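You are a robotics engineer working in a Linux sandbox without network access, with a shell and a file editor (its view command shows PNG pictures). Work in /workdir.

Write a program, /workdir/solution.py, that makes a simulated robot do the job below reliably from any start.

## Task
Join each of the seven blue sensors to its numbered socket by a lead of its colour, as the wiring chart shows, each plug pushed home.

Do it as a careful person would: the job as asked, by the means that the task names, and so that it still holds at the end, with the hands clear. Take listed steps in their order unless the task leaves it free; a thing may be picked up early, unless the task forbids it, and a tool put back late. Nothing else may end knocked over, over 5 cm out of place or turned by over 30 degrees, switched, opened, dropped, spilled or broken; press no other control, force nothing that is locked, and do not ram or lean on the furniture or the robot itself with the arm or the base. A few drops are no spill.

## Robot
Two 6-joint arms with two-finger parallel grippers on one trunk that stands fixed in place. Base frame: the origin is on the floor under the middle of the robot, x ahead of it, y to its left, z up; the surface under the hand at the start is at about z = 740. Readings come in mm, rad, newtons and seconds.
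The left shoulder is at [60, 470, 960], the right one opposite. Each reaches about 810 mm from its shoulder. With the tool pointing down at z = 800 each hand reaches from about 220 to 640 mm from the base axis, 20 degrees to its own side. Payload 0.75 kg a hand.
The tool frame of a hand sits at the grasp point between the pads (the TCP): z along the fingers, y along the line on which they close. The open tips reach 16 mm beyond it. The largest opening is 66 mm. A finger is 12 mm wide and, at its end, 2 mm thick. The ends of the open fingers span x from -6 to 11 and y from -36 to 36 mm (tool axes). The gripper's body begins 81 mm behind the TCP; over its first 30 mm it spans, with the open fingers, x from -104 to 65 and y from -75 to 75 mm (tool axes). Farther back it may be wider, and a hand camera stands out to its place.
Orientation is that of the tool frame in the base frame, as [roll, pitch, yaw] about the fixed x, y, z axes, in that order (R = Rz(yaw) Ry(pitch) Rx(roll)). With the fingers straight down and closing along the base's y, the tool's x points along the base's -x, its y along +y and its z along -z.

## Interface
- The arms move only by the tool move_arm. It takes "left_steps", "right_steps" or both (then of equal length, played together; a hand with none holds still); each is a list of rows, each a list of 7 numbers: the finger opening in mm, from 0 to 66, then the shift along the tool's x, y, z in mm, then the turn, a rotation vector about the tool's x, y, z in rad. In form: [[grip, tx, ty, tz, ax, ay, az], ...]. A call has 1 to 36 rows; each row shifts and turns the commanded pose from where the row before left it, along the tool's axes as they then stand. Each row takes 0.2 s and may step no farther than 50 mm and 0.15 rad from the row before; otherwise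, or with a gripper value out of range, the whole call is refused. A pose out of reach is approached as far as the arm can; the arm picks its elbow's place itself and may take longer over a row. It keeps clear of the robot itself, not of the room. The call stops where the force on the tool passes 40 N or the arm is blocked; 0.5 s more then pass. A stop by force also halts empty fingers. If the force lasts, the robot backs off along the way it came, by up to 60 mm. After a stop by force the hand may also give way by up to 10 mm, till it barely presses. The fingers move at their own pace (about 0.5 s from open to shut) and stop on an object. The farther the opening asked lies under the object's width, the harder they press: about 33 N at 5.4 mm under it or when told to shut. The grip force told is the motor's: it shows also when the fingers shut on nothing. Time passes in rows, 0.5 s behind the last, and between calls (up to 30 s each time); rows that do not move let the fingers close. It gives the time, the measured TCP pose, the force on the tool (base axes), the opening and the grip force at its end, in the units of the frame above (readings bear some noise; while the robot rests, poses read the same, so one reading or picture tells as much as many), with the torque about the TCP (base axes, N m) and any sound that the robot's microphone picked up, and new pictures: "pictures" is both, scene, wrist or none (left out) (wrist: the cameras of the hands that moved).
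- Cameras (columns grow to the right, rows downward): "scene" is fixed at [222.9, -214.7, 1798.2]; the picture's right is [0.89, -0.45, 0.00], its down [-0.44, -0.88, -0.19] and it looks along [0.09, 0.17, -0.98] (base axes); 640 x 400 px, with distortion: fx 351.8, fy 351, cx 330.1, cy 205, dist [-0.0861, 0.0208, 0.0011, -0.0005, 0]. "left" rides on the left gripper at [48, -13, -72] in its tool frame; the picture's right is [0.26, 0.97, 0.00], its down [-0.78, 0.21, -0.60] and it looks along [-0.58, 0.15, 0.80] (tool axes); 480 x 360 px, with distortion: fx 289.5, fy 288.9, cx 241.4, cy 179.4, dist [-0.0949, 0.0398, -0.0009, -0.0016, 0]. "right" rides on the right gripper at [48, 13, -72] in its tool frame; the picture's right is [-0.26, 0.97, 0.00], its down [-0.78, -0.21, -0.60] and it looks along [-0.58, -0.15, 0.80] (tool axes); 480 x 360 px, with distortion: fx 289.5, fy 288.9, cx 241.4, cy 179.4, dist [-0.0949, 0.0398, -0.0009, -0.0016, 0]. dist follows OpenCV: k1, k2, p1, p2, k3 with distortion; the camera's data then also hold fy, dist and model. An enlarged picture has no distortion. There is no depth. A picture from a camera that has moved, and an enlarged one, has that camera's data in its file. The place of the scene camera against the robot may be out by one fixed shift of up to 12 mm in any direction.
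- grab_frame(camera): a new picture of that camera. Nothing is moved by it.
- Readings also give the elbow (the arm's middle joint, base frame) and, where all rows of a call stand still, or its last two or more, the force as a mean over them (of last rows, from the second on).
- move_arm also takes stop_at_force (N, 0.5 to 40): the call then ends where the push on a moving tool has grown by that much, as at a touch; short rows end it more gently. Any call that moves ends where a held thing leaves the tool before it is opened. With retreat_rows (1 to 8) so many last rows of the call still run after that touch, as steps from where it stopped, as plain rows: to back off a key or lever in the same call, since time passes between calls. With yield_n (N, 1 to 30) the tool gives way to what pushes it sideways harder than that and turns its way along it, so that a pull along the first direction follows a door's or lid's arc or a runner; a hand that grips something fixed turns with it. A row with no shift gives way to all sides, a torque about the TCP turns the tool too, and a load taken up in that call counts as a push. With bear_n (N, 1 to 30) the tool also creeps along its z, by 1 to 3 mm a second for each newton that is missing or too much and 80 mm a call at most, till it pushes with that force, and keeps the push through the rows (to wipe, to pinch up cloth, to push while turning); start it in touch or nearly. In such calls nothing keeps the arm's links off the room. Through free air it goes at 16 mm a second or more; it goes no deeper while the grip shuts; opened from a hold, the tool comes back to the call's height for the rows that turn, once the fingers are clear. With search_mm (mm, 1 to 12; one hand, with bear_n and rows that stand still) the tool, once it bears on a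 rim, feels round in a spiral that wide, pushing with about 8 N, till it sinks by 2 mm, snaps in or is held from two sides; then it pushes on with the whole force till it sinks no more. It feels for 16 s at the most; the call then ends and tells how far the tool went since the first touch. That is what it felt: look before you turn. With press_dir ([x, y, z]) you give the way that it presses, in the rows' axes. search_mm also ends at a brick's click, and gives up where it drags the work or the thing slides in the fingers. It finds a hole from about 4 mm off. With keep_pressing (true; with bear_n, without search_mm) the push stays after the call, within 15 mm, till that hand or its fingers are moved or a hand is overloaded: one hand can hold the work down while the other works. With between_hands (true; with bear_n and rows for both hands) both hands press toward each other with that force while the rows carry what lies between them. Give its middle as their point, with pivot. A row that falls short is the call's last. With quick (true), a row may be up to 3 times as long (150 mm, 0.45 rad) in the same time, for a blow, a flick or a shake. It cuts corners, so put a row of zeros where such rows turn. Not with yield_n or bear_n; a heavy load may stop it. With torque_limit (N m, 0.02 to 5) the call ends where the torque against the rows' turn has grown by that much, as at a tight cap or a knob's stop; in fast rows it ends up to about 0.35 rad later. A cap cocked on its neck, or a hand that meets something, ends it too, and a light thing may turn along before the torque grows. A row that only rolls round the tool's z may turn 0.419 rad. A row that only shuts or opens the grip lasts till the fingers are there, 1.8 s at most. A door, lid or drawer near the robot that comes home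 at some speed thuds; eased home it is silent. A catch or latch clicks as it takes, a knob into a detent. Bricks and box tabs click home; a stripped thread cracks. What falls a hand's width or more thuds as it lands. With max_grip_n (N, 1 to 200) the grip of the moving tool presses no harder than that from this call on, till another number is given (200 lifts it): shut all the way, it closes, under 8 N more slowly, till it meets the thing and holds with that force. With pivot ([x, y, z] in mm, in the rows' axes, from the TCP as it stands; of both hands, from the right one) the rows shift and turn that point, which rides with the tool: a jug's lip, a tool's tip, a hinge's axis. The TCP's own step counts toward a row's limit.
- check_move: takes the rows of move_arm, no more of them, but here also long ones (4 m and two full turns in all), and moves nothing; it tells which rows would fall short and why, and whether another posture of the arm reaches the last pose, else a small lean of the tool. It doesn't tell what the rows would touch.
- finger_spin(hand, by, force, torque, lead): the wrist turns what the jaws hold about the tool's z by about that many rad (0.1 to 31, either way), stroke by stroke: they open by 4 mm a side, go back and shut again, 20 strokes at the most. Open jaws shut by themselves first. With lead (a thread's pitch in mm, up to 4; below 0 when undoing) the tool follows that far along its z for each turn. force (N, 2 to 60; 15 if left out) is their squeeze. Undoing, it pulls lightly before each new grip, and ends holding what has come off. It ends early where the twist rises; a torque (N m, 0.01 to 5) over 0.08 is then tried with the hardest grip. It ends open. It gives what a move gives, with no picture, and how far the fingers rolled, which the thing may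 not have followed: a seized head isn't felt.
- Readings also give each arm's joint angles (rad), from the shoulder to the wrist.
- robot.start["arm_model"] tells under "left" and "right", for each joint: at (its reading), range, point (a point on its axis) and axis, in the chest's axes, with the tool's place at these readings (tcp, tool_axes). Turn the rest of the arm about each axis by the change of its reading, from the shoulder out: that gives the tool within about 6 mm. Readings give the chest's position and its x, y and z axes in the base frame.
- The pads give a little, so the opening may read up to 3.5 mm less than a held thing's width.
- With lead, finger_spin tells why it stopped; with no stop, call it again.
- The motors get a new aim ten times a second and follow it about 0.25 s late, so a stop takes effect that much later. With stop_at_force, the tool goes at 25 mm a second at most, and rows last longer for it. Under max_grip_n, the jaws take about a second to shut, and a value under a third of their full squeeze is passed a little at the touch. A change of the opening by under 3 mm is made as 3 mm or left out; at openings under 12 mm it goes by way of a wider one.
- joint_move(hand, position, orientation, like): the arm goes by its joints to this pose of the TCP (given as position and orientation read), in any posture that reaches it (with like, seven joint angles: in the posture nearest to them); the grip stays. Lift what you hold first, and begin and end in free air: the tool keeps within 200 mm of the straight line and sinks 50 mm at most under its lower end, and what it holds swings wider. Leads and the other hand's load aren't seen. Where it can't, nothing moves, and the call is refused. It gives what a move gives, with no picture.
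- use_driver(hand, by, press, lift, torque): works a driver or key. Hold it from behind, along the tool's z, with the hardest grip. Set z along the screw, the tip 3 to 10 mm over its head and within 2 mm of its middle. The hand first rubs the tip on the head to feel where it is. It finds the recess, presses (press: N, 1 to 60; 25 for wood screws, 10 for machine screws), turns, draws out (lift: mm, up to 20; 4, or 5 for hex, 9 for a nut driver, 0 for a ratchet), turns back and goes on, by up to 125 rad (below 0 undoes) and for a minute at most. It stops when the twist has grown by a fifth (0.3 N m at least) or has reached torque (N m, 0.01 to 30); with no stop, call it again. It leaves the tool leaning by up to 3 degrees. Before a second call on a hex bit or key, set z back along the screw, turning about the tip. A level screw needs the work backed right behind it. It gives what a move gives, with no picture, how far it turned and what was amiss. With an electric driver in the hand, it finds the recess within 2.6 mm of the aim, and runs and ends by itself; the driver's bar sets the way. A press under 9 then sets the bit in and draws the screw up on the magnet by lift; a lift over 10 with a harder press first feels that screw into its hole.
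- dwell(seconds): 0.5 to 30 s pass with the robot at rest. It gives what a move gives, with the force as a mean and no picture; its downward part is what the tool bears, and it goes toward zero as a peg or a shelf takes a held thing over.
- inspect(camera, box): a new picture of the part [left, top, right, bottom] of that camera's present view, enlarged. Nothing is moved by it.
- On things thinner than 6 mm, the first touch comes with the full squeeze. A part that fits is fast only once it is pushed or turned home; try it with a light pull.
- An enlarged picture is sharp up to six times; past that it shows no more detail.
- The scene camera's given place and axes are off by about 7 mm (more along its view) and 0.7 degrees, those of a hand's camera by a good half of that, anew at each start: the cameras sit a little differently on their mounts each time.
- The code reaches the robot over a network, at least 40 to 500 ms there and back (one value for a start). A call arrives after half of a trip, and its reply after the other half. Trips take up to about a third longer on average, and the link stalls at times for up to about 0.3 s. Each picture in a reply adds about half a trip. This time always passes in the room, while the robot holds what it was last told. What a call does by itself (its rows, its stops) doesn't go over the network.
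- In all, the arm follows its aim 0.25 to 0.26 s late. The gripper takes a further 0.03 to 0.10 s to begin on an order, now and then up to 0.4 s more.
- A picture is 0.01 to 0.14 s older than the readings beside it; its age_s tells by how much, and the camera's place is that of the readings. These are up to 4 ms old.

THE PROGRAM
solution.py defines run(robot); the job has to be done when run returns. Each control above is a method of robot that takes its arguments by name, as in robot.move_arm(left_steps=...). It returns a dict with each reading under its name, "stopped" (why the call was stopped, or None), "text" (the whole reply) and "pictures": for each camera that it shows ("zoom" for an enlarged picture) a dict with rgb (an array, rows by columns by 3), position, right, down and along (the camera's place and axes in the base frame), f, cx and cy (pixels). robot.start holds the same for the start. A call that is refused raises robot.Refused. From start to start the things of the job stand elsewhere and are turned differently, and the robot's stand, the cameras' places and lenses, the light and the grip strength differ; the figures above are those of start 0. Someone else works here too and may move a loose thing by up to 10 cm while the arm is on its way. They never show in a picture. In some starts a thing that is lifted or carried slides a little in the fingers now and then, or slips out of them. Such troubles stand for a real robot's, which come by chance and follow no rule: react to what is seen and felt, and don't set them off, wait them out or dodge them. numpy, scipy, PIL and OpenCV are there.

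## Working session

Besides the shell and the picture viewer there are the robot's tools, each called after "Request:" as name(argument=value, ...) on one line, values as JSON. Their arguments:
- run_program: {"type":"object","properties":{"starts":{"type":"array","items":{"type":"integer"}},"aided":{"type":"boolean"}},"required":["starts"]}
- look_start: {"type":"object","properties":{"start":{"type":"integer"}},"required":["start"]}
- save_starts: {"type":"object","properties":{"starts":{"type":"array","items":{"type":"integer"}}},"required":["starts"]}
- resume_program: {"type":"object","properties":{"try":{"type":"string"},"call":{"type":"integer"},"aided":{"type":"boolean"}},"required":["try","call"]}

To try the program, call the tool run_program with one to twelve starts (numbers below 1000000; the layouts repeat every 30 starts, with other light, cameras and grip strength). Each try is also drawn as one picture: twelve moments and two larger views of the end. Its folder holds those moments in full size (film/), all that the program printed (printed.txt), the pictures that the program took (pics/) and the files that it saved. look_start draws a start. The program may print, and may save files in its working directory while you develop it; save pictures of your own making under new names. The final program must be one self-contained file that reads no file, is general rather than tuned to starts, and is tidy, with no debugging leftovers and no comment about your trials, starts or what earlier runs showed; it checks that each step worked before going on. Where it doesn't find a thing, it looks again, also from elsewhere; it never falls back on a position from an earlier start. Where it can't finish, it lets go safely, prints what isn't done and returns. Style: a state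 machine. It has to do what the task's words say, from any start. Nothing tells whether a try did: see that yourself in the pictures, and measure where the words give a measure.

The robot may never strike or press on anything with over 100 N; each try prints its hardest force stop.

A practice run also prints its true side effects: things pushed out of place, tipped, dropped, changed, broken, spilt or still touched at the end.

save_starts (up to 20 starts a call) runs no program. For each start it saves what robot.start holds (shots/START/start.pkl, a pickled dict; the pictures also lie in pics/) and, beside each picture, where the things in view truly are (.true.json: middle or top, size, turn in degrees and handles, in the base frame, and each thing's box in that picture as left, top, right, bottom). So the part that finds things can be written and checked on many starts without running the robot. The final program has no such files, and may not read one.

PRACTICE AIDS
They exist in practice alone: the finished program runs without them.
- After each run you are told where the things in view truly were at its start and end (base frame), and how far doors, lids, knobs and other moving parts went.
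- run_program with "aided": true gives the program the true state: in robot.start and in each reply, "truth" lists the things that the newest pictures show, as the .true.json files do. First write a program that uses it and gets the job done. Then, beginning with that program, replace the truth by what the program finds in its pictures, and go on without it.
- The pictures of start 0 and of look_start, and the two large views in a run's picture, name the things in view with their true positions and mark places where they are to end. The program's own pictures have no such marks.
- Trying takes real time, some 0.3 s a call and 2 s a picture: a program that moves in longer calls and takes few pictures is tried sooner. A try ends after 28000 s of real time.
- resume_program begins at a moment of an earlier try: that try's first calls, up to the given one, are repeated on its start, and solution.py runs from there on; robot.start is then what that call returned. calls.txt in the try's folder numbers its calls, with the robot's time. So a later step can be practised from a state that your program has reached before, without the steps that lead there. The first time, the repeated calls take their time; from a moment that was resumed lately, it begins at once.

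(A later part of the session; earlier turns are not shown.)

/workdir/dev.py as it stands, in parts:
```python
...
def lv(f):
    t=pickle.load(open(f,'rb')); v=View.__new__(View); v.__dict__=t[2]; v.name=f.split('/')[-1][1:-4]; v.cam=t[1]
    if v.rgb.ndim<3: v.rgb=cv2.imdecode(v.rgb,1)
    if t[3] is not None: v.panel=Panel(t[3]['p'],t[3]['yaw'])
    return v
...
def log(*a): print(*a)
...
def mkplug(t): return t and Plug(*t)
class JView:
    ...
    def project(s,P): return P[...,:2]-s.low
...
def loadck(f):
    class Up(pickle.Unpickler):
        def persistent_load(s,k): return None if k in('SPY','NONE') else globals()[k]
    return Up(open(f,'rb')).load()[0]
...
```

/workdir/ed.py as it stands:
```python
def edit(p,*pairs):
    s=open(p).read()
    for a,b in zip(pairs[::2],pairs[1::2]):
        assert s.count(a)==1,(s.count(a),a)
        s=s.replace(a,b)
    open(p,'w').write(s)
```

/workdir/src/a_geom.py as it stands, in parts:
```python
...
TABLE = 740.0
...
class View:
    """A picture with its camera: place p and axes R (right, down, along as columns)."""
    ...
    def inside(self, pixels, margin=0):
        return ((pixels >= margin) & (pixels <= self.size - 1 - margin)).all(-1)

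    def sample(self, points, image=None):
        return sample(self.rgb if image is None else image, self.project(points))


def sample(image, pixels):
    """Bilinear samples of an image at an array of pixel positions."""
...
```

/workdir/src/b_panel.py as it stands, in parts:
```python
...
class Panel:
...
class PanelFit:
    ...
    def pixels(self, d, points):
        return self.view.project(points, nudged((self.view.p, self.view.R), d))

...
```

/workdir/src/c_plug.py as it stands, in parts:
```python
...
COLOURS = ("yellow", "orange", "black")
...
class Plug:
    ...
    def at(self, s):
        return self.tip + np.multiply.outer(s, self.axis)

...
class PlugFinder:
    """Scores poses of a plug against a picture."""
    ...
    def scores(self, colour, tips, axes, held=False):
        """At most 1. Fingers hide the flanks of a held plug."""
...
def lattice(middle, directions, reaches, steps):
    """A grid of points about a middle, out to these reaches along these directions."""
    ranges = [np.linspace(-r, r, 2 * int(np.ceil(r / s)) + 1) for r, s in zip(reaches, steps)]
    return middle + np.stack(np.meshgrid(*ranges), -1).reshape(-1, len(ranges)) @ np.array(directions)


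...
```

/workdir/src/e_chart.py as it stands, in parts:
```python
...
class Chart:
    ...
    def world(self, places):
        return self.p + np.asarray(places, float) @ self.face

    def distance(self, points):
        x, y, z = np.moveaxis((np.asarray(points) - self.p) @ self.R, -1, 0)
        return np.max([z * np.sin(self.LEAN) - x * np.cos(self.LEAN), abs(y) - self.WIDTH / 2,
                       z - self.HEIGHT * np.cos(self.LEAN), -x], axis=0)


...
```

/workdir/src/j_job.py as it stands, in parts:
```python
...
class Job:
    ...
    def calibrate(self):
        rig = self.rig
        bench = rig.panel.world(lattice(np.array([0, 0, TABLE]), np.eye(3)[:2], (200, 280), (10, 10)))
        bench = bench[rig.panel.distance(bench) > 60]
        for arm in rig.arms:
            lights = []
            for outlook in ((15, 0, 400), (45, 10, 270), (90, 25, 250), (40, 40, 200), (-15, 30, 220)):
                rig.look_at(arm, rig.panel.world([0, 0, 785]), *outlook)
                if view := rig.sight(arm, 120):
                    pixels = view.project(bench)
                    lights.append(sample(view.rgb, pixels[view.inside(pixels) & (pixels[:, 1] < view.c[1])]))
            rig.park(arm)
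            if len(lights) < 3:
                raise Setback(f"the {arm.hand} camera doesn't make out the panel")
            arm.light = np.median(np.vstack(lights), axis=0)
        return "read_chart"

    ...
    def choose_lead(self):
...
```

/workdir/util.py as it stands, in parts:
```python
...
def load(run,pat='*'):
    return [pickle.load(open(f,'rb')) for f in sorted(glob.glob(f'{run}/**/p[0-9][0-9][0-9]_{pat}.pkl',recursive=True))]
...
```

View /workdir/v/a.png

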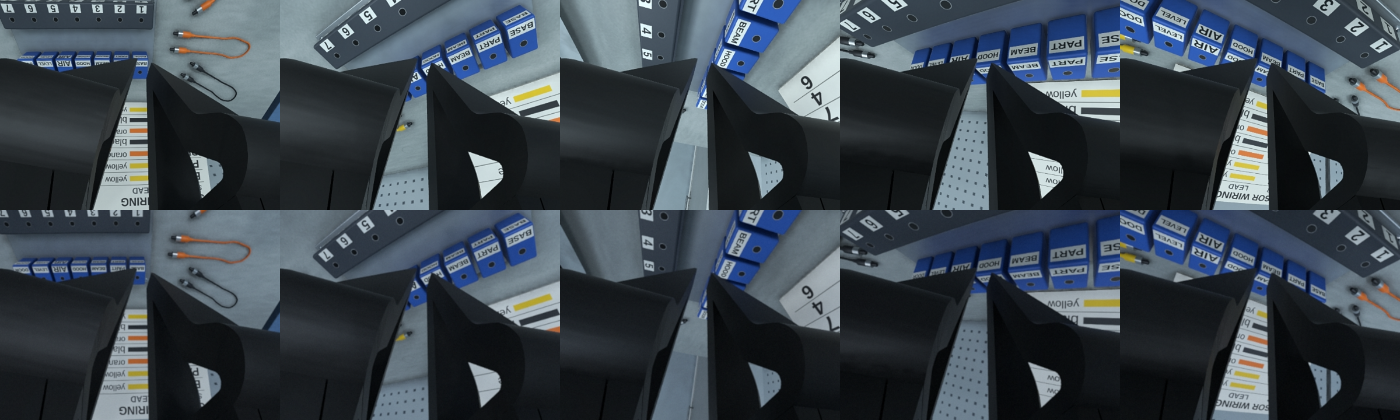

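```bash
cd /workdir; cat runs/070_start311/pics/011_left.json | tr -d ' \n' | cut -c1-500; echo; cat > t50.py <<'E'
from dev import *
import collections,re
from multiprocessing import Pool
def pv(f):
    j=json.load(open(f[:-3]+'json')); j['rgb']=cv2.imread(f)[:,:,::-1].copy()
    for a,b in (('position','position_mm'),):
        if a not in j and b in j: j[a]=j[b]
    return View(j)
def newlight(d,hand):
    L=open(d+'/log.txt').read(); m=re.search(r'panel \[\s*(\S+)\s+(\S+)\s+\S+\] (\S+)',L); P=Panel((float(m[1]),float(m[2])),float(m[3]))
    bench=P.world(lattice(np.array([0,0,TABLE]),np.eye(3)[:2],(200,280),(10,10))); bench=bench[P.distance(bench)>60]
    o,n=[],[]
    for f in sorted(glob.glob(f'{d}/pics/*_{hand}.png'))[1:6]:
        v=pv(f); px=v.project(bench)
        o.append(sample(v.rgb,px[v.inside(px)&(px[:,1]<v.c[1])])); n.append(sample(v.rgb,px[v.inside(px)&(px[:,1]<v.size[1]/4)]))
    return np.median(np.vstack(o),0),np.median(np.vstack(n),0),len(np.vstack(n))
if __name__=='__main__':
  for d in sorted(glob.glob('runs/069*')+glob.glob('runs/070*')+glob.glob('runs/066*')):
    job=loadck(sorted(glob.glob(d+'/c*choose_lead.ck'))[0]); S=collections.defaultdict(list)
    for f in sorted(glob.glob(d+'/p*_plug.pkl')):
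        t=pickle.load(open(f,'rb'))[2]
        if abs(t['guess'][1][2]-747.2)<0.1:
            v=lv(f); S[tuple(v.light)].append(np.percentile(v.rgb[...,1],75))
    out=[]
    for a in job.rig.arms:
        o,n,c=newlight(d,a.hand); x=S[tuple(a.light)] or [np.nan]
        out.append(f"{a.light[1]:.0f}/{o[1]:.0f}->{n[1]:.0f} n{c} {min(x)/n[1]:.2f}-{max(x)/n[1]:.2f}")
    print(d[5:],*out,sep='  ')
E
python3 t50.py
```

```text
{"position":[285.0,61.2,1165.7],"right":[-0.0003,1.0,0.0083],"down":[0.8039,-0.0047,0.5947],"along":[0.5947,0.0069,-0.8039],"f":289.5,"cx":241.4,"cy":179.4,"fy":288.9,"dist":[-0.0949,0.0398,-0.0009,-0.0016,0],"model":"radial","age_s":0.042}

066_start245  93/84->113 n343 0.94-1.04  85/86->107 n427 0.81-0.92
066_start253  112/105->128 n354 0.75-0.88  73/75->125 n316 0.80-0.85
066_start254  128/127->145 n377 0.77-0.92  103/118->151 n287 0.75-0.89
066_start255  108/104->128 n509 0.84-0.91  120/129->142 n363 0.87-0.89
066_start256  112/106->139 n411 0.76-0.91  117/113->125 n352 0.75-0.87
066_start257  114/119->134 n409 0.78-0.90  113/112->121 n372 0.79-0.97
066_start258  132/121->142 n375 0.85-1.04  127/127->153 n385 0.87-0.93
066_start259  54/64->123 n328 0.79-0.92  113/112->115 n459 0.90-0.94
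066_start261  116/124->136 n412 0.68-0.82  98/108->143 n345 0.81-0.83
066_start275  106/103->127 n322 0.82-0.94  109/109->117 n409 0.90-0.99
066_start280  92/92->113 n308 0.85-1.00  106/109->112 n393 0.80-0.98
066_start281  41/54->114 n345 0.85-0.89  116/120->124 n309 0.74-0.90
069_start300  113/107->130 n401 0.74-0.88  108/110->112 n355 0.84-1.00
069_start301  127/144->149 n433 0.88-0.93  125/127->132 n410 0.90-1.00
069_start302  100/113->138 n318 0.78-0.94  107/103->121 n389 0.78-0.89
069_start303  102/106->120 n327 0.81-0.97  110/111->114 n360 0.74-0.92
069_start304  113/116->147 n272 0.80-0.86  104/90->122 n473 0.79-0.87
069_start305  64/72->127 n311 0.74-0.87  116/115->139 n437 0.73-0.95
069_start306  92/93->128 n360 0.67-0.95  106/106->114 n425 0.89-1.01
069_start307  77/98->120 n324 0.78-0.86  112/104->122 n451 0.91-0.94
069_start308  77/84->112 n361 0.71-0.85  93/108->138 n273 0.71-0.84
069_start309  119/117->128 n458 0.74-0.96  92/89->128 n429 0.80-0.88
069_start310  109/106->123 n333 0.96-1.02  137/133->138 n444 0.94-1.00
069_start313  98/88->137 n333 0.74-0.95  128/130->165 n329 0.73-0.79
070_start311  48/61->151 n333 0.80-0.99  140/142->156 n326 0.71-0.74
070_start312  112/125->133 n321 0.77-0.87  118/115->132 n451 0.79-0.86
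070_start314  115/119->128 n329 0.75-0.89  80/95->123 n310 0.72-0.81
070_start315  101/94->126 n476 0.79-0.94  111/120->136 n364 0.82-0.88
070_start316  120/113->135 n467 0.77-0.92  113/97->135 n320 0.74-0.85
070_start317  98/102->134 n472 0.63-0.87  101/107->127 n341 0.77-0.94
070_start318  95/90->119 n387 0.82-1.02  116/115->127 n381 0.76-0.85
070_start319  112/118->123 n352 0.79-0.95  131/119->117 n530 1.10-1.16
070_start320  95/82->124 n350 0.73-0.92  113/119->120 n349 0.80-0.93
070_start321  93/96->109 n391 0.77-0.84  113/113->115 n364 0.88-0.93
070_start322  124/128->150 n339 0.73-0.89  119/119->120 n393 0.82-0.92
070_start323  125/124->128 n348 0.85-0.94  168/158->190 n366 0.75-0.82
```

```bash
cd /workdir; cat > t51.py <<'E'
from t50 import *
def one(d):
    job=loadck(sorted(glob.glob(d+'/c*choose_lead.ck'))[0]); N={tuple(a.light):newlight(d,a.hand)[1] for a in job.rig.arms}; out=[]
    for f in sorted(glob.glob(d+'/p*_plug.pkl'))[::2]:
        v=lv(f)
        if not v.best: continue
        p=mkplug(v.best); dist=np.linalg.norm(p.at(31.)-v.p); lying=abs(v.guess[1][2]-747.2)<.1; held=not lying and dist<105
        r=[]
        for L in (v.light,*[k*N[tuple(v.light)] for k in (.7,.78,.87,1)]):
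            s=[PlugFinder(v,e*L,v.f[0]/dist).scores(p.colour,p.tip[None],p.axis[None],held)[0] for e in (1,1.5,.7)]
            r.append((s[0],max(s)))
        out.append((('lying' if lying else 'held' if held else 'hang'),p.colour,r))
    return out
with Pool(8) as P: R=sum(P.map(one,sorted(glob.glob('runs/069*')+glob.glob('runs/070*')+glob.glob('runs/066*'))),[])
for k in ('lying','hang','held'):
    for c in COLOURS:
        a=np.array([r[2] for r in R if r[:2]==(k,c)])
        print(k,c,len(a),'first p5',np.percentile(a[:,:,0],5,axis=0),'best p2',np.percentile(a[:,:,1],2,axis=0),'med',np.median(a[:,:,1],axis=0))
E
time python3 t51.py
```

```text
lying yellow 65 first p5 [0.31 0.6  0.7  0.76 0.8 ] best p2 [0.42 0.8  0.79 0.8  0.8 ] med [0.84 0.84 0.85 0.85 0.84]
lying orange 39 first p5 [0.29 0.62 0.7  0.77 0.81] best p2 [0.52 0.8  0.8  0.81 0.81] med [0.82 0.84 0.84 0.84 0.84]
lying black 38 first p5 [0.37 0.41 0.51 0.64 0.72] best p2 [0.42 0.61 0.58 0.61 0.62] med [0.8  0.81 0.81 0.82 0.81]
hang yellow 510 first p5 [0.7  0.69 0.77 0.83 0.86] best p2 [0.56 0.87 0.87 0.86 0.85] med [0.97 0.98 0.98 0.97 0.97]
hang orange 349 first p5 [0.86 0.88 0.88 0.88 0.88] best p2 [0.86 0.89 0.89 0.88 0.88] med [0.96 0.97 0.97 0.97 0.96]
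hang black 336 first p5 [0.62 0.66 0.73 0.74 0.67] best p2 [0.71 0.78 0.77 0.79 0.78] med [0.91 0.91 0.91 0.92 0.91]
held yellow 407 first p5 [0.55 0.81 0.8  0.79 0.77] best p2 [0.55 0.82 0.82 0.81 0.8 ] med [0.94 0.96 0.96 0.95 0.95]
held orange 229 first p5 [0.81 0.83 0.82 0.82 0.81] best p2 [0.8  0.81 0.8  0.8  0.8 ] med [0.95 0.96 0.96 0.96 0.95]
held black 222 first p5 [0.73 0.8  0.79 0.75 0.66] best p2 [0.73 0.82 0.81 0.81 0.8 ] med [0.94 0.94 0.94 0.94 0.93]
real	4m57.745s
user	7m52.346s
sys	1m45.282s
```

```bash
cd /workdir; python3 - <<'E'
from ed import edit
edit('src/j_job.py',
'''                    lights.append(sample(view.rgb, pixels[view.inside(pixels) & (pixels[:, 1] < view.c[1])]))
''','''                    beyond_fingers = view.inside(pixels) & (pixels[:, 1] < view.size[1] / 4)
                    lights.append(sample(view.rgb, pixels[beyond_fingers]))
''',
'''            arm.light = np.median(np.vstack(lights), axis=0)
''','''            arm.light = 0.9 * np.median(np.vstack(lights), axis=0)  # a hand at work shades the bench a little
''')
E
./mk 0; mkdir -p old/src071; cp src/*.py old/src071/
```

```text
2136 solution.py
```

Request:
run_program(starts=[324,325,326,327,328,329,311,341,343,349,351,337])

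```text
start 324: the program ran to its end; ended at 1579 s after 761 calls; force stops 0; side effects: none; picture: runs/071_start324/film.png
truly, at the start (base frame, mm): yellow sensor lead middle [319.0, 314.0, 743.0]; yellow plug middle [290.0, 202.0, 747.0], turned -5.0 degrees; yellow plug middle [330.0, 199.0, 747.0], turned 176.0 degrees; yellow sensor lead middle [282.0, -291.0, 743.0]; yellow plug middle [290.0, -175.0, 747.0], turned 165.0 degrees; yellow plug middle [328.0, -185.0, 747.0], turned -13.0 degrees; orange sensor lead middle [380.0, 374.0, 743.0]; orange plug middle [379.0, 258.0, 747.0], turned 9.0 degrees; orange plug middle [419.0, 264.0, 747.0], turned -170.0 degrees; black sensor lead middle [377.0, -379.0, 743.0]; black plug middle [404.0, -266.0, 747.0], turned 156.0 degrees; black plug middle [441.0, -282.0, 747.0], turned -22.0 degrees; orange sensor lead middle [476.0, 344.0, 743.0]; orange plug middle [456.0, 230.0, 747.0], turned -1.0 degrees; orange plug middle [496.0, 230.0, 747.0], turned -179.0 degrees; black sensor lead middle [597.0, 354.0, 743.0]
truly, at the end (base frame, mm): yellow sensor lead middle [478.0, -108.0, 912.0]; yellow plug middle [535.0, -132.0, 811.0], turned -23.0 degrees; yellow plug middle [419.0, -88.0, 797.0], turned -119.0 degrees; yellow sensor lead middle [481.0, 82.0, 910.0]; yellow plug middle [535.0, 132.0, 811.0], turned 48.0 degrees; yellow plug middle [419.0, 44.0, 797.0], turned 101.0 degrees; orange sensor lead middle [453.0, 38.0, 855.0]; orange plug middle [420.0, -44.0, 797.0], turned 106.0 degrees; orange plug middle [535.0, 44.0, 811.0], turned -82.0 degrees; black sensor lead middle [486.0, 47.0, 910.0]; black plug middle [535.0, 0.0, 811.0], turned 21.0 degrees; black plug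 middle [420.0, 88.0, 797.0], turned 108.0 degrees; orange sensor lead middle [479.0, -95.0, 911.0]; orange plug middle [419.0, -132.0, 797.0], turned 78.0 degrees; orange plug middle [535.0, -44.0, 811.0], turned 133.0 degrees; black sensor lead middle [493.0, -17.0, 900.0]
done [4, 5, 3, 2, 1, 6, 0] t1578#761 1908

start 325: the program ran to its end; ended at 1522 s after 885 calls; force stops 0; side effects: none; picture: runs/071_start325/film.png
truly, at the start (base frame, mm): yellow sensor lead middle [443.0, 122.0, 746.0]; yellow plug middle [361.0, 45.0, 747.0], turned -40.0 degrees; yellow plug middle [392.0, 19.0, 747.0], turned 141.0 degrees; yellow sensor lead middle [346.0, -371.0, 743.0]; yellow plug middle [339.0, -254.0, 747.0], turned 173.0 degrees; yellow plug middle [378.0, -259.0, 747.0], turned -6.0 degrees; orange sensor lead middle [419.0, 222.0, 743.0]; orange plug middle [417.0, 107.0, 747.0], turned 4.0 degrees; orange plug middle [456.0, 113.0, 747.0], turned -170.0 degrees; black sensor lead middle [535.0, -503.0, 743.0]; black plug middle [480.0, -401.0, 747.0], turned -162.0 degrees; black plug middle [518.0, -388.0, 747.0], turned 19.0 degrees; orange sensor lead middle [505.0, 234.0, 743.0]; orange plug middle [504.0, 118.0, 747.0], turned 5.0 degrees; orange plug middle [543.0, 125.0, 747.0], turned -170.0 degrees; black sensor lead middle [603.0, 206.0, 743.0]
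truly, at the end (base frame, mm): yellow sensor lead middle [551.0, -88.0, 898.0]; yellow plug middle [585.0, -18.0, 811.0], turned -55.0 degrees; yellow plug middle [469.0, -106.0, 797.0], turned -105.0 degrees; yellow sensor lead middle [507.0, -274.0, 905.0]; yellow plug middle [469.0, -238.0, 797.0], turned -131.0 degrees; yellow plug middle [585.0, -282.0, 811.0], turned 87.0 degrees; orange sensor lead middle [533.0, -247.0, 910.0]; orange plug middle [470.0, -282.0, 797.0], turned 75.0 degrees; orange plug middle [585.0, -194.0, 811.0], turned 133.0 degrees; black sensor lead middle [502.0, -143.0, 850.0]; black plug middle [470.0, -62.0, 797.0], turned -91.0 degrees; black plug middle [585.0, -151.0, 811.0], turned 85.0 degrees; orange sensor lead middle [536.0, -167.0, 908.0]; orange plug middle [469.0, -194.0, 797.0], turned 94.0 degrees; orange plug middle [585.0, -107.0, 811.0], turned 129.0 degrees; black sensor lead middle [538.0, -173.0, 905.0]
done [0, 1, 2, 3, 4, 5, 6] t1522#885 1883

start 326: the program ran to its end; ended at 1503 s after 818 calls; force stops 0; side effects: none; picture: runs/071_start326/film.png
truly, at the start (base frame, mm): yellow sensor lead middle [348.0, 380.0, 749.0]; yellow plug middle [277.0, 293.0, 748.0], turned -31.0 degrees; yellow plug middle [308.0, 274.0, 747.0], turned -16.0 degrees; yellow sensor lead middle [315.0, -219.0, 743.0]; yellow plug middle [303.0, -104.0, 747.0], turned 175.0 degrees; yellow plug middle [343.0, -107.0, 747.0], turned -3.0 degrees; orange sensor lead middle [400.0, 350.0, 744.0]; orange plug middle [375.0, 237.0, 747.0], turned 176.0 degrees; orange plug middle [422.0, 235.0, 747.0], turned -180.0 degrees; black sensor lead middle [460.0, -348.0, 743.0]; black plug middle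 [402.0, -247.0, 747.0], turned -161.0 degrees; black plug middle [440.0, -234.0, 747.0], turned 21.0 degrees; orange sensor lead middle [467.0, 356.0, 743.0]; orange plug middle [455.0, 238.0, 747.0], turned -2.0 degrees; orange plug middle [494.0, 246.0, 747.0], turned -176.0 degrees; black sensor lead middle [598.0, 340.0, 743.0]
truly, at the end (base frame, mm): yellow sensor lead middle [496.0, -61.0, 876.0]; yellow plug middle [419.0, -88.0, 797.0], turned 10.0 degrees; yellow plug middle [535.0, -132.0, 811.0], turned -166.0 degrees; yellow sensor lead middle [483.0, 83.0, 910.0]; yellow plug middle [535.0, 132.0, 811.0], turned 48.0 degrees; yellow plug middle [419.0, 44.0, 797.0], turned 99.0 degrees; orange sensor lead middle [454.0, 20.0, 847.0]; orange plug middle [535.0, 44.0, 811.0], turned 82.0 degrees; orange plug middle [419.0, -44.0, 797.0], turned -116.0 degrees; black sensor lead middle [526.0, -18.0, 846.0]; black plug middle [535.0, -88.0, 811.0], turned 88.0 degrees; black plug middle [420.0, 0.0, 797.0], turned 63.0 degrees; orange sensor lead middle [484.0, -107.0, 908.0]; orange plug middle [535.0, -44.0, 811.0], turned -37.0 degrees; orange plug middle [419.0, -132.0, 797.0], turned -131.0 degrees; black sensor lead middle [467.0, -4.0, 859.0]
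done [4, 5, 3, 6, 2, 1, 0] t1503#818 1892

start 327: the program ran to its end; ended at 1581 s after 781 calls; force stops 0; side effects: none; picture: runs/071_start327/film.png
truly, at the start (base frame, mm): yellow sensor lead middle [314.0, 388.0, 743.0]; yellow plug middle [273.0, 279.0, 747.0], turned -11.0 degrees; yellow plug middle [312.0, 272.0, 747.0], turned -14.0 degrees; yellow sensor lead middle [310.0, -306.0, 743.0]; yellow plug middle [272.0, -196.0, 747.0], turned -172.0 degrees; yellow plug middle [312.0, -190.0, 747.0], turned 10.0 degrees; orange sensor lead middle [291.0, 302.0, 750.0]; orange plug middle [291.0, 188.0, 747.0], turned 11.0 degrees; orange plug middle [330.0, 196.0, 747.0], turned 11.0 degrees; black sensor lead middle [446.0, -341.0, 744.0]; black plug middle [411.0, -229.0, 747.0], turned -172.0 degrees; black plug middle [442.0, -228.0, 747.0], turned -169.0 degrees; orange sensor lead middle [412.0, 393.0, 743.0]; orange plug middle [443.0, 281.0, 747.0], turned 24.0 degrees; orange plug middle [479.0, 298.0, 747.0], turned -154.0 degrees; black sensor lead middle [630.0, 324.0, 743.0]
truly, at the end (base frame, mm): yellow sensor lead middle [475.0, -116.0, 912.0]; yellow plug middle [535.0, -132.0, 811.0], turned -49.0 degrees; yellow plug middle [419.0, -88.0, 797.0], turned -118.0 degrees; yellow sensor lead middle [488.0, 142.0, 906.0]; yellow plug middle [535.0, 88.0, 811.0], turned 63.0 degrees; yellow plug middle [419.0, 132.0, 797.0], turned 96.0 degrees; orange sensor lead middle [476.0, -17.0, 910.0]; orange plug middle [420.0, -44.0, 797.0], turned 74.0 degrees; orange plug middle [535.0, 44.0, 811.0], turned -90.0 degrees; black sensor lead middle [508.0, 64.0, 837.0]; black plug middle [535.0, 0.0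, 811.0], turned -163.0 degrees; black plug middle [420.0, 88.0, 797.0], turned -14.0 degrees; orange sensor lead middle [483.0, -97.0, 910.0]; orange plug middle [419.0, -132.0, 797.0], turned 73.0 degrees; orange plug middle [535.0, -44.0, 811.0], turned 139.0 degrees; black sensor lead middle [491.0, -16.0, 901.0]
done [3, 4, 2, 1, 5, 6, 0] t1581#781 2087

start 328: the program ran to its end; ended at 1528 s after 818 calls; force stops 0; side effects: none; picture: runs/071_start328/film.png
truly, at the start (base frame, mm): yellow sensor lead middle [283.0, 165.0, 743.0]; yellow plug middle [277.0, 49.0, 747.0], turned 6.0 degrees; yellow plug middle [316.0, 54.0, 747.0], turned -172.0 degrees; yellow sensor lead middle [293.0, -368.0, 743.0]; yellow plug middle [274.0, -253.0, 747.0], turned 179.0 degrees; yellow plug middle [314.0, -254.0, 747.0], turned 0.0 degrees; orange sensor lead middle [383.0, 287.0, 743.0]; orange plug middle [360.0, 173.0, 747.0], turned -2.0 degrees; orange plug middle [400.0, 173.0, 747.0], turned 180.0 degrees; black sensor lead middle [472.0, -436.0, 743.0]; black plug middle [436.0, -325.0, 747.0], turned -172.0 degrees; black plug middle [475.0, -319.0, 747.0], turned 9.0 degrees; orange sensor lead middle [443.0, 237.0, 743.0]; orange plug middle [438.0, 121.0, 747.0], turned 7.0 degrees; orange plug middle [478.0, 127.0, 747.0], turned -171.0 degrees; black sensor lead middle [519.0, 272.0, 743.0]
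truly, at the end (base frame, mm): yellow sensor lead middle [483.0, -24.0, 910.0]; yellow plug middle [535.0, 32.0, 811.0], turned -23.0 degrees; yellow plug middle [419.0, -56.0, 797.0], turned -107.0 degrees; yellow sensor lead middle [500.0, -159.0, 878.0]; yellow plug middle [535.0, -232.0, 811.0], turned 86.0 degrees; yellow plug middle [419.0, -188.0, 797.0], turned 43.0 degrees; orange sensor lead middle [478.0, -108.0, 911.0]; orange plug middle [535.0, -56.0, 811.0], turned -17.0 degrees; orange plug middle [419.0, -144.0, 797.0], turned -133.0 degrees; black sensor lead middle [503.0, -102.0, 885.0]; black plug middle [535.0, -188.0, 811.0], turned 86.0 degrees; black plug middle [419.0, -101.0, 797.0], turned 57.0 degrees; orange sensor lead middle [485.0, -201.0, 909.0]; orange plug middle [419.0, -232.0, 797.0], turned 77.0 degrees; orange plug middle [535.0, -144.0, 811.0], turned 131.0 degrees; black sensor lead middle [492.0, -33.0, 902.0]
done [0, 1, 2, 3, 4, 5, 6] t1528#818 2019

start 329: the program ran to its end; ended at 1480 s after 775 calls; force stops 0; side effects: none; picture: runs/071_start329/film.png
truly, at the start (base frame, mm): yellow sensor lead middle [309.0, 271.0, 743.0]; yellow plug middle [289.0, 157.0, 747.0], turned -1.0 degrees; yellow plug middle [329.0, 157.0, 747.0], turned -179.0 degrees; yellow sensor lead middle [296.0, -341.0, 743.0]; yellow plug middle [306.0, -225.0, 747.0], turned 164.0 degrees; yellow plug middle [344.0, -236.0, 747.0], turned -14.0 degrees; orange sensor lead middle [370.0, 309.0, 743.0]; orange plug middle [372.0, 194.0, 747.0], turned 10.0 degrees; orange plug middle [411.0, 201.0, 747.0], turned -168.0 degrees; black sensor lead middle [425.0, -379.0, 743.0]; black plug middle [415.0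, -263.0, 747.0], turned 174.0 degrees; black plug middle [455.0, -266.0, 747.0], turned -4.0 degrees; orange sensor lead middle [468.0, 301.0, 743.0]; orange plug middle [457.0, 185.0, 747.0], turned 3.0 degrees; orange plug middle [497.0, 189.0, 747.0], turned -175.0 degrees; black sensor lead middle [591.0, 310.0, 743.0]
truly, at the end (base frame, mm): yellow sensor lead middle [506.0, 3.0, 887.0]; yellow plug middle [419.0, -6.0, 797.0], turned 109.0 degrees; yellow plug middle [535.0, 82.0, 811.0], turned -76.0 degrees; yellow sensor lead middle [454.0, -189.0, 896.0]; yellow plug middle [419.0, -138.0, 797.0], turned -107.0 degrees; yellow plug middle [535.0, -183.0, 811.0], turned 87.0 degrees; orange sensor lead middle [480.0, -145.0, 910.0]; orange plug middle [535.0, -94.0, 811.0], turned -32.0 degrees; orange plug middle [419.0, -182.0, 797.0], turned -103.0 degrees; black sensor lead middle [448.0, -47.0, 824.0]; black plug middle [420.0, 37.0, 797.0], turned -100.0 degrees; black plug middle [535.0, -50.0, 811.0], turned 86.0 degrees; orange sensor lead middle [486.0, -69.0, 908.0]; orange plug middle [419.0, -94.0, 797.0], turned 88.0 degrees; orange plug middle [535.0, -6.0, 811.0], turned 131.0 degrees; black sensor lead middle [488.0, -80.0, 908.0]
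done [1, 2, 3, 0, 4, 5, 6] t1480#775 1809

start 311: the program ran to its end; ended at 1721 s after 876 calls; force stops 0; side effects: none; picture: runs/071_start311/film.png
truly, at the start (base frame, mm): yellow sensor lead middle [216.0, 297.0, 743.0]; yellow plug middle [194.0, 188.0, 747.0], turned 2.0 degrees; yellow plug middle [245.0, 179.0, 747.0], turned 8.0 degrees; yellow sensor lead middle [345.0, -431.0, 745.0]; yellow plug middle [282.0, -328.0, 747.0], turned -157.0 degrees; yellow plug middle [357.0, -313.0, 748.0], turned -149.0 degrees; orange sensor lead middle [263.0, 303.0, 746.0]; orange plug middle [315.0, 200.0, 747.0], turned -145.0 degrees; orange plug middle [346.0, 222.0, 747.0], turned -144.0 degrees; black sensor lead middle [344.0, -418.0, 746.0]; black plug middle [389.0, -309.0, 747.0], turned -29.0 degrees; black plug middle [424.0, -335.0, 747.0], turned -35.0 degrees; orange sensor lead middle [436.0, 300.0, 743.0]; orange plug middle [407.0, 188.0, 747.0], turned -6.0 degrees; orange plug middle [447.0, 185.0, 747.0], turned 176.0 degrees; black sensor lead middle [567.0, 333.0, 743.0]
truly, at the end (base frame, mm): yellow sensor lead middle [444.0, -123.0, 890.0]; yellow plug middle [485.0, -182.0, 811.0], turned -9.0 degrees; yellow plug middle [369.0, -138.0, 797.0], turned -151.0 degrees; yellow sensor lead middle [415.0, 30.0, 876.0]; yellow plug middle [369.0, -6.0, 797.0], turned 6.0 degrees; yellow plug middle [485.0, 83.0, 811.0], turned 135.0 degrees; orange sensor lead middle [431.0, -148.0, 910.0]; orange plug middle [485.0, -94.0, 811.0], turned -21.0 degrees; orange plug middle [370.0, -182.0, 797.0], turned -131.0 degrees; black sensor lead middle [457.0, 24.0, 894.0]; black plug middle [370.0, 38.0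, 797.0], turned -99.0 degrees; black plug middle [485.0, -50.0, 811.0], turned 102.0 degrees; orange sensor lead middle [433.0, -60.0, 910.0]; orange plug middle [485.0, -6.0, 811.0], turned -22.0 degrees; orange plug middle [369.0, -94.0, 797.0], turned -117.0 degrees; black sensor lead middle [444.0, -69.0, 899.0]
plug_sensor: the plug has shifted in the fingers
done [2, 3, 1, 4, 5, 6, 0] t1721#876 2229

start 341: the program ran to its end; ended at 1620 s after 784 calls; force stops 0; side effects: none; picture: runs/071_start341/film.png
truly, at the start (base frame, mm): yellow sensor lead middle [216.0, 297.0, 743.0]; yellow plug middle [194.0, 188.0, 747.0], turned 2.0 degrees; yellow plug middle [245.0, 179.0, 747.0], turned 8.0 degrees; yellow sensor lead middle [345.0, -431.0, 745.0]; yellow plug middle [281.0, -328.0, 747.0], turned -157.0 degrees; yellow plug middle [357.0, -313.0, 748.0], turned -149.0 degrees; orange sensor lead middle [263.0, 303.0, 746.0]; orange plug middle [315.0, 200.0, 747.0], turned -145.0 degrees; orange plug middle [346.0, 222.0, 747.0], turned -144.0 degrees; black sensor lead middle [343.0, -418.0, 746.0]; black plug middle [389.0, -309.0, 747.0], turned -29.0 degrees; black plug middle [424.0, -336.0, 747.0], turned -35.0 degrees; orange sensor lead middle [436.0, 300.0, 743.0]; orange plug middle [407.0, 188.0, 747.0], turned -6.0 degrees; orange plug middle [447.0, 185.0, 747.0], turned 176.0 degrees; black sensor lead middle [567.0, 333.0, 743.0]
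truly, at the end (base frame, mm): yellow sensor lead middle [428.0, -153.0, 910.0]; yellow plug middle [485.0, -182.0, 811.0], turned -13.0 degrees; yellow plug middle [369.0, -138.0, 797.0], turned -134.0 degrees; yellow sensor lead middle [438.0, 80.0, 907.0]; yellow plug middle [369.0, 82.0, 797.0], turned -79.0 degrees; yellow plug middle [485.0, 38.0, 811.0], turned -124.0 degrees; orange sensor lead middle [422.0, -126.0, 907.0]; orange plug middle [485.0, -94.0, 811.0], turned -21.0 degrees; orange plug middle [369.0, -182.0, 797.0], turned -120.0 degrees; black sensor lead middle [402.0, -110.0, 897.0]; black plug middle [369.0, -50.0, 797.0], turned -87.0 degrees; black plug middle [485.0, -138.0, 811.0], turned 78.0 degrees; orange sensor lead middle [433.0, -59.0, 911.0]; orange plug middle [369.0, -94.0, 797.0], turned 77.0 degrees; orange plug middle [485.0, -6.0, 811.0], turned 136.0 degrees; black sensor lead middle [444.0, 22.0, 898.0]
done [2, 3, 1, 0, 4, 5, 6] t1619#784 1981

start 343: the program ran to its end; ended at 1590 s after 793 calls; force stops 0; side effects: none; picture: runs/071_start343/film.png
truly, at the start (base frame, mm): yellow sensor lead middle [303.0, 278.0, 742.0]; yellow plug middle [344.0, 171.0, 747.0], turned 29.0 degrees; yellow plug middle [376.0, 188.0, 747.0], turned 32.0 degrees; yellow sensor lead middle [344.0, -420.0, 743.0]; yellow plug middle [330.0, -304.0, 747.0], turned 176.0 degrees; yellow plug middle [370.0, -306.0, 747.0], turned -3.0 degrees; orange sensor lead middle [328.0, 199.0, 744.0]; orange plug middle [349.0, 89.0, 747.0], turned -157.0 degrees; orange plug middle [388.0, 96.0, 747.0], turned -158.0 degrees; black sensor lead middle [350.0, -307.0, 745.0]; black plug middle [350.0, -192.0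, 747.0], turned 171.0 degrees; black plug middle [390.0, -198.0, 747.0], turned 171.0 degrees; orange sensor lead middle [539.0, 301.0, 743.0]; orange plug middle [503.0, 191.0, 747.0], turned -9.0 degrees; orange plug middle [542.0, 186.0, 747.0], turned 173.0 degrees; black sensor lead middle [656.0, 272.0, 743.0]
truly, at the end (base frame, mm): yellow sensor lead middle [534.0, -141.0, 907.0]; yellow plug middle [585.0, -182.0, 811.0], turned -23.0 degrees; yellow plug middle [469.0, -138.0, 797.0], turned -120.0 degrees; yellow sensor lead middle [533.0, 39.0, 911.0]; yellow plug middle [585.0, 82.0, 811.0], turned 55.0 degrees; yellow plug middle [470.0, -6.0, 797.0], turned 91.0 degrees; orange sensor lead middle [510.0, -16.0, 832.0]; orange plug middle [585.0, -6.0, 811.0], turned 65.0 degrees; orange plug middle [469.0, -94.0, 797.0], turned 141.0 degrees; black sensor lead middle [531.0, 14.0, 908.0]; black plug middle [470.0, 38.0, 797.0], turned -102.0 degrees; black plug middle [585.0, -50.0, 811.0], turned 82.0 degrees; orange sensor lead middle [536.0, -155.0, 908.0]; orange plug middle [469.0, -182.0, 797.0], turned 88.0 degrees; orange plug middle [585.0, -94.0, 811.0], turned 122.0 degrees; black sensor lead middle [534.0, -83.0, 909.0]
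done [2, 1, 3, 4, 0, 5, 6] t1590#793 2008

start 349: the program ran to its end; ended at 1449 s after 785 calls; force stops 0; side effects: none; picture: runs/071_start349/film.png
truly, at the start (base frame, mm): yellow sensor lead middle [331.0, 176.0, 743.0]; yellow plug middle [307.0, 64.0, 747.0], turned -7.0 degrees; yellow plug middle [347.0, 60.0, 747.0], turned 174.0 degrees; yellow sensor lead middle [341.0, -476.0, 743.0]; yellow plug middle [345.0, -360.0, 747.0], turned 167.0 degrees; yellow plug middle [384.0, -369.0, 747.0], turned -12.0 degrees; orange sensor lead middle [369.0, 283.0, 743.0]; orange plug middle [365.0, 167.0, 747.0], turned 6.0 degrees; orange plug middle [405.0, 172.0, 747.0], turned -171.0 degrees; black sensor lead middle [476.0, -452.0, 743.0]; black plug middle [437.0, -342.0, 747.0], turned -171.0 degrees; black plug middle [476.0, -335.0, 747.0], turned 10.0 degrees; orange sensor lead middle [467.0, 227.0, 743.0]; orange plug middle [447.0, 113.0, 747.0], turned -1.0 degrees; orange plug middle [487.0, 113.0, 747.0], turned -179.0 degrees; black sensor lead middle [529.0, 275.0, 743.0]
truly, at the end (base frame, mm): yellow sensor lead middle [462.0, -36.0, 877.0]; yellow plug middle [419.0, 32.0, 797.0], turned 137.0 degrees; yellow plug middle [535.0, -12.0, 811.0], turned 47.0 degrees; yellow sensor lead middle [487.0, -172.0, 901.0]; yellow plug middle [535.0, -232.0, 811.0], turned 73.0 degrees; yellow plug middle [419.0, -188.0, 797.0], turned 48.0 degrees; orange sensor lead middle [484.0, -199.0, 910.0]; orange plug middle [420.0, -232.0, 797.0], turned 86.0 degrees; orange plug middle [535.0, -144.0, 811.0], turned 133.0 degrees; black sensor lead middle [451.0, -178.0, 849.0]; black plug middle [419.0, -100.0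, 797.0], turned -112.0 degrees; black plug middle [535.0, -188.0, 811.0], turned 72.0 degrees; orange sensor lead middle [483.0, -111.0, 909.0]; orange plug middle [419.0, -144.0, 797.0], turned 81.0 degrees; orange plug middle [535.0, -56.0, 811.0], turned 133.0 degrees; black sensor lead middle [482.0, -47.0, 909.0]
done [0, 1, 2, 3, 4, 5, 6] t1448#785 1812

start 351: the program ran to its end; ended at 1393 s after 782 calls; force stops 0; side effects: none; picture: runs/071_start351/film.png
truly, at the start (base frame, mm): yellow sensor lead middle [273.0, 403.0, 744.0]; yellow plug middle [213.0, 306.0, 747.0], turned -18.0 degrees; yellow plug middle [260.0, 284.0, 748.0], turned 35.0 degrees; yellow sensor lead middle [321.0, -313.0, 743.0]; yellow plug middle [274.0, -207.0, 747.0], turned -167.0 degrees; yellow plug middle [313.0, -197.0, 747.0], turned 15.0 degrees; orange sensor lead middle [280.0, 276.0, 745.0]; orange plug middle [231.0, 176.0, 747.0], turned 16.0 degrees; orange plug middle [268.0, 192.0, 747.0], turned -156.0 degrees; black sensor lead middle [395.0, -312.0, 743.0]; black plug middle [391.0, -196.0, 747.0], turned 172.0 degrees; black plug middle [430.0, -201.0, 747.0], turned -7.0 degrees; orange sensor lead middle [323.0, 375.0, 745.0]; orange plug middle [361.0, 271.0, 747.0], turned 33.0 degrees; orange plug middle [402.0, 284.0, 747.0], turned 35.0 degrees; black sensor lead middle [426.0, 382.0, 743.0]
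truly, at the end (base frame, mm): yellow sensor lead middle [412.0, 149.0, 902.0]; yellow plug middle [369.0, 94.0, 797.0], turned 107.0 degrees; yellow plug middle [485.0, 183.0, 811.0], turned -74.0 degrees; yellow sensor lead middle [443.0, -17.0, 895.0]; yellow plug middle [485.0, -83.0, 811.0], turned 82.0 degrees; yellow plug middle [369.0, -38.0, 797.0], turned 76.0 degrees; orange sensor lead middle [402.0, 54.0, 852.0]; orange plug middle [369.0, 6.0, 797.0], turned -8.0 degrees; orange plug middle [485.0, 95.0, 811.0], turned -99.0 degrees; black sensor lead middle [416.0, 56.0, 872.0]; black plug middle [485.0, 50.0, 811.0], turned 21.0 degrees; black plug middle [369.0, 138.0, 797.0], turned 110.0 degrees; orange sensor lead middle [428.0, -48.0, 910.0]; orange plug middle [485.0, 6.0, 811.0], turned -33.0 degrees; orange plug middle [369.0, -82.0, 797.0], turned -144.0 degrees; black sensor lead middle [440.0, 28.0, 905.0]
done [3, 2, 1, 0, 4, 5, 6] t1393#782 1856

start 337: the program ran to its end; ended at 1672 s after 833 calls; force stops 0; side effects: none; picture: runs/071_start337/film.png
truly, at the start (base frame, mm): yellow sensor lead middle [312.0, 288.0, 745.0]; yellow plug middle [273.0, 178.0, 747.0], turned 167.0 degrees; yellow plug middle [312.0, 174.0, 748.0], turned 161.0 degrees; yellow sensor lead middle [413.0, -432.0, 744.0]; yellow plug middle [340.0, -342.0, 747.0], turned -150.0 degrees; yellow plug middle [371.0, -324.0, 747.0], turned -151.0 degrees; orange sensor lead middle [304.0, 201.0, 743.0]; orange plug middle [308.0, 85.0, 747.0], turned 10.0 degrees; orange plug middle [348.0, 94.0, 747.0], turned -167.0 degrees; black sensor lead middle [453.0, -438.0, 744.0]; black plug middle [437.0, -322.0, 748.0],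 turned -164.0 degrees; black plug middle [477.0, -324.0, 747.0], turned 178.0 degrees; orange sensor lead middle [526.0, 272.0, 744.0]; orange plug middle [451.0, 184.0, 747.0], turned 150.0 degrees; orange plug middle [485.0, 164.0, 747.0], turned 150.0 degrees; black sensor lead middle [553.0, 266.0, 747.0]
truly, at the end (base frame, mm): yellow sensor lead middle [484.0, -210.0, 911.0]; yellow plug middle [535.0, -233.0, 811.0], turned -24.0 degrees; yellow plug middle [419.0, -188.0, 797.0], turned -138.0 degrees; yellow sensor lead middle [466.0, 46.0, 822.0]; yellow plug middle [535.0, 32.0, 811.0], turned 69.0 degrees; yellow plug middle [419.0, -56.0, 797.0], turned 70.0 degrees; orange sensor lead middle [495.0, -226.0, 894.0]; orange plug middle [535.0, -144.0, 811.0], turned -109.0 degrees; orange plug middle [419.0, -232.0, 797.0], turned -71.0 degrees; black sensor lead middle [483.0, -133.0, 911.0]; black plug middle [535.0, -188.0, 811.0], turned -173.0 degrees; black plug middle [419.0, -100.0, 797.0], turned 36.0 degrees; orange sensor lead middle [482.0, -87.0, 907.0]; orange plug middle [419.0, -144.0, 797.0], turned 85.0 degrees; orange plug middle [535.0, -56.0, 811.0], turned 103.0 degrees; black sensor lead middle [488.0, -39.0, 907.0]
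done [0, 1, 2, 3, 4, 5, 6] t1672#833 2186
```

```bash
cd /workdir; ./sm2 071; grep -B14 "SETBACK" runs/071_start311/log.txt | cut -c1-140; grep -h "^held" runs/071_start*/log.txt | awk '{b=int($NF*10)/10; c[b]++} END{for(k in c) print k, c[k]}' | sort
```

```text
071/311: s2(c8) 18,18, s3(c8) 18,18, s1 2p18,18, s4(c6) 18,R18, s5 18,18, s6 
   !plug_sensor#639 the plug has shifted in the fingers  2p18,18, s0(c12) 18,18,
071/324: s4 18,18, s5 18,18, s3 2p18,18, s2 18,18, s1 18,18, s6 18,18, s0 18,18,
071/325: s0 3p18,2p18, s1 18,18, s2 18,2p18, s3 18,18, s4 18,R18, s5 18,18, s6 18,18,
071/326: s4 18,18, s5 18,18, s3 18,18, s6 R18,18, s2(c9) 18,18, s1 18,2p18, s0 18,18,
071/327: s3(c6) 18,18, s4 18,18, s2 18,18, s1 18,18, s5 18,18, s6 18,18, s0(c10) 18,18,
071/328: s0 R18,18, s1 18,18, s2 18,18, s3 18,18, s4 18,2p18, s5 18,18, s6 18,2p18,
071/329: s1 18,18, s2 18,18, s3 18,18, s0 18,18, s4 18,18, s5 18,18, s6 18,18,
071/337: s0(c6) 18,18, s1(c24) 18,18, s2(c24) 18,18, s3 18,18, s4(c21) 18,18, s5(c5) 18,18, s6 18,18,
071/341: s2(c8) 18,18, s3(c8) 18,18, s1(c8) 18,18, s0 18,18, s4(c5) 18,18, s5 18,18, s6 18,18,
071/343: s2(c6) 18,18, s1(c9) 18,18, s3 18,18, s4 18,18, s0 18,18, s5 18,18, s6 18,18,
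071/349: s0 18,18, s1 18,18, s2 18,18, s3 18,18, s4 18,R18, s5 18,18, s6 18,18,
071/351: s3(c16) 18,18, s2(c20) 18,18, s1 18,18, s0 18,18, s4 18,18, s5 18,18, s6 2p18,18,
   cand 1.0 1.0 0.9 [-0.07 -0.51 0.15] [0.03 0.06 1.00]
   p110
watch t1276#630 [254.9 -29.8 937.6] [0.03 0.06 1.00] 0.9 [21.1 -30.0 -333.9]
   cand 1.0 1.0 0.9 [-0.03 -0.42 0.10] [0.03 0.06 1.00]
   p111
watch t1278#632 [254.9 -29.7 937.6] [0.03 0.06 1.00] 0.9 [21.1 -29.9 -333.9]
shut right 13.3 [22.2 2.7 20.3] [-0.83 -0.01 -0.55]
   cand 1.0 0.91 0.68 [0.91 -0.98 0.96] [0.03 0.07 1.00]
   p112
held right 13.3 [21.8 1.12 20.0] [-0.83 -0.00 -0.55] 0.68
== plug_sensor t1285#639
   cand 1.0 0.92 0.86 [-0.23 0.10 0.34] [-0.01 0.01 1.00]
   p114
held right 13.3 [21.9 1.16 19.7] [-0.83 0.00 -0.55] 0.86
SETBACK the plug has shifted in the fingers | l [341.0 -90.0 969.0] 3.3 r [471.0 -322.0 950.0] 13.3
0.4 2
0.5 11
0.6 94
0.7 239
0.8 161
0.9 22
1 1
```

```bash
cd /workdir && ./mk final && awk 'length>120' solution.py | wc -l && python3 -c "import solution; print('ok')" && wc -l solution.py && grep -n -i -E "#D|debug|truth|open\(|pickle|imwrite|save" solution.py | head -20
```

```text
2038 solution.py
0
ok
2038 solution.py
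```

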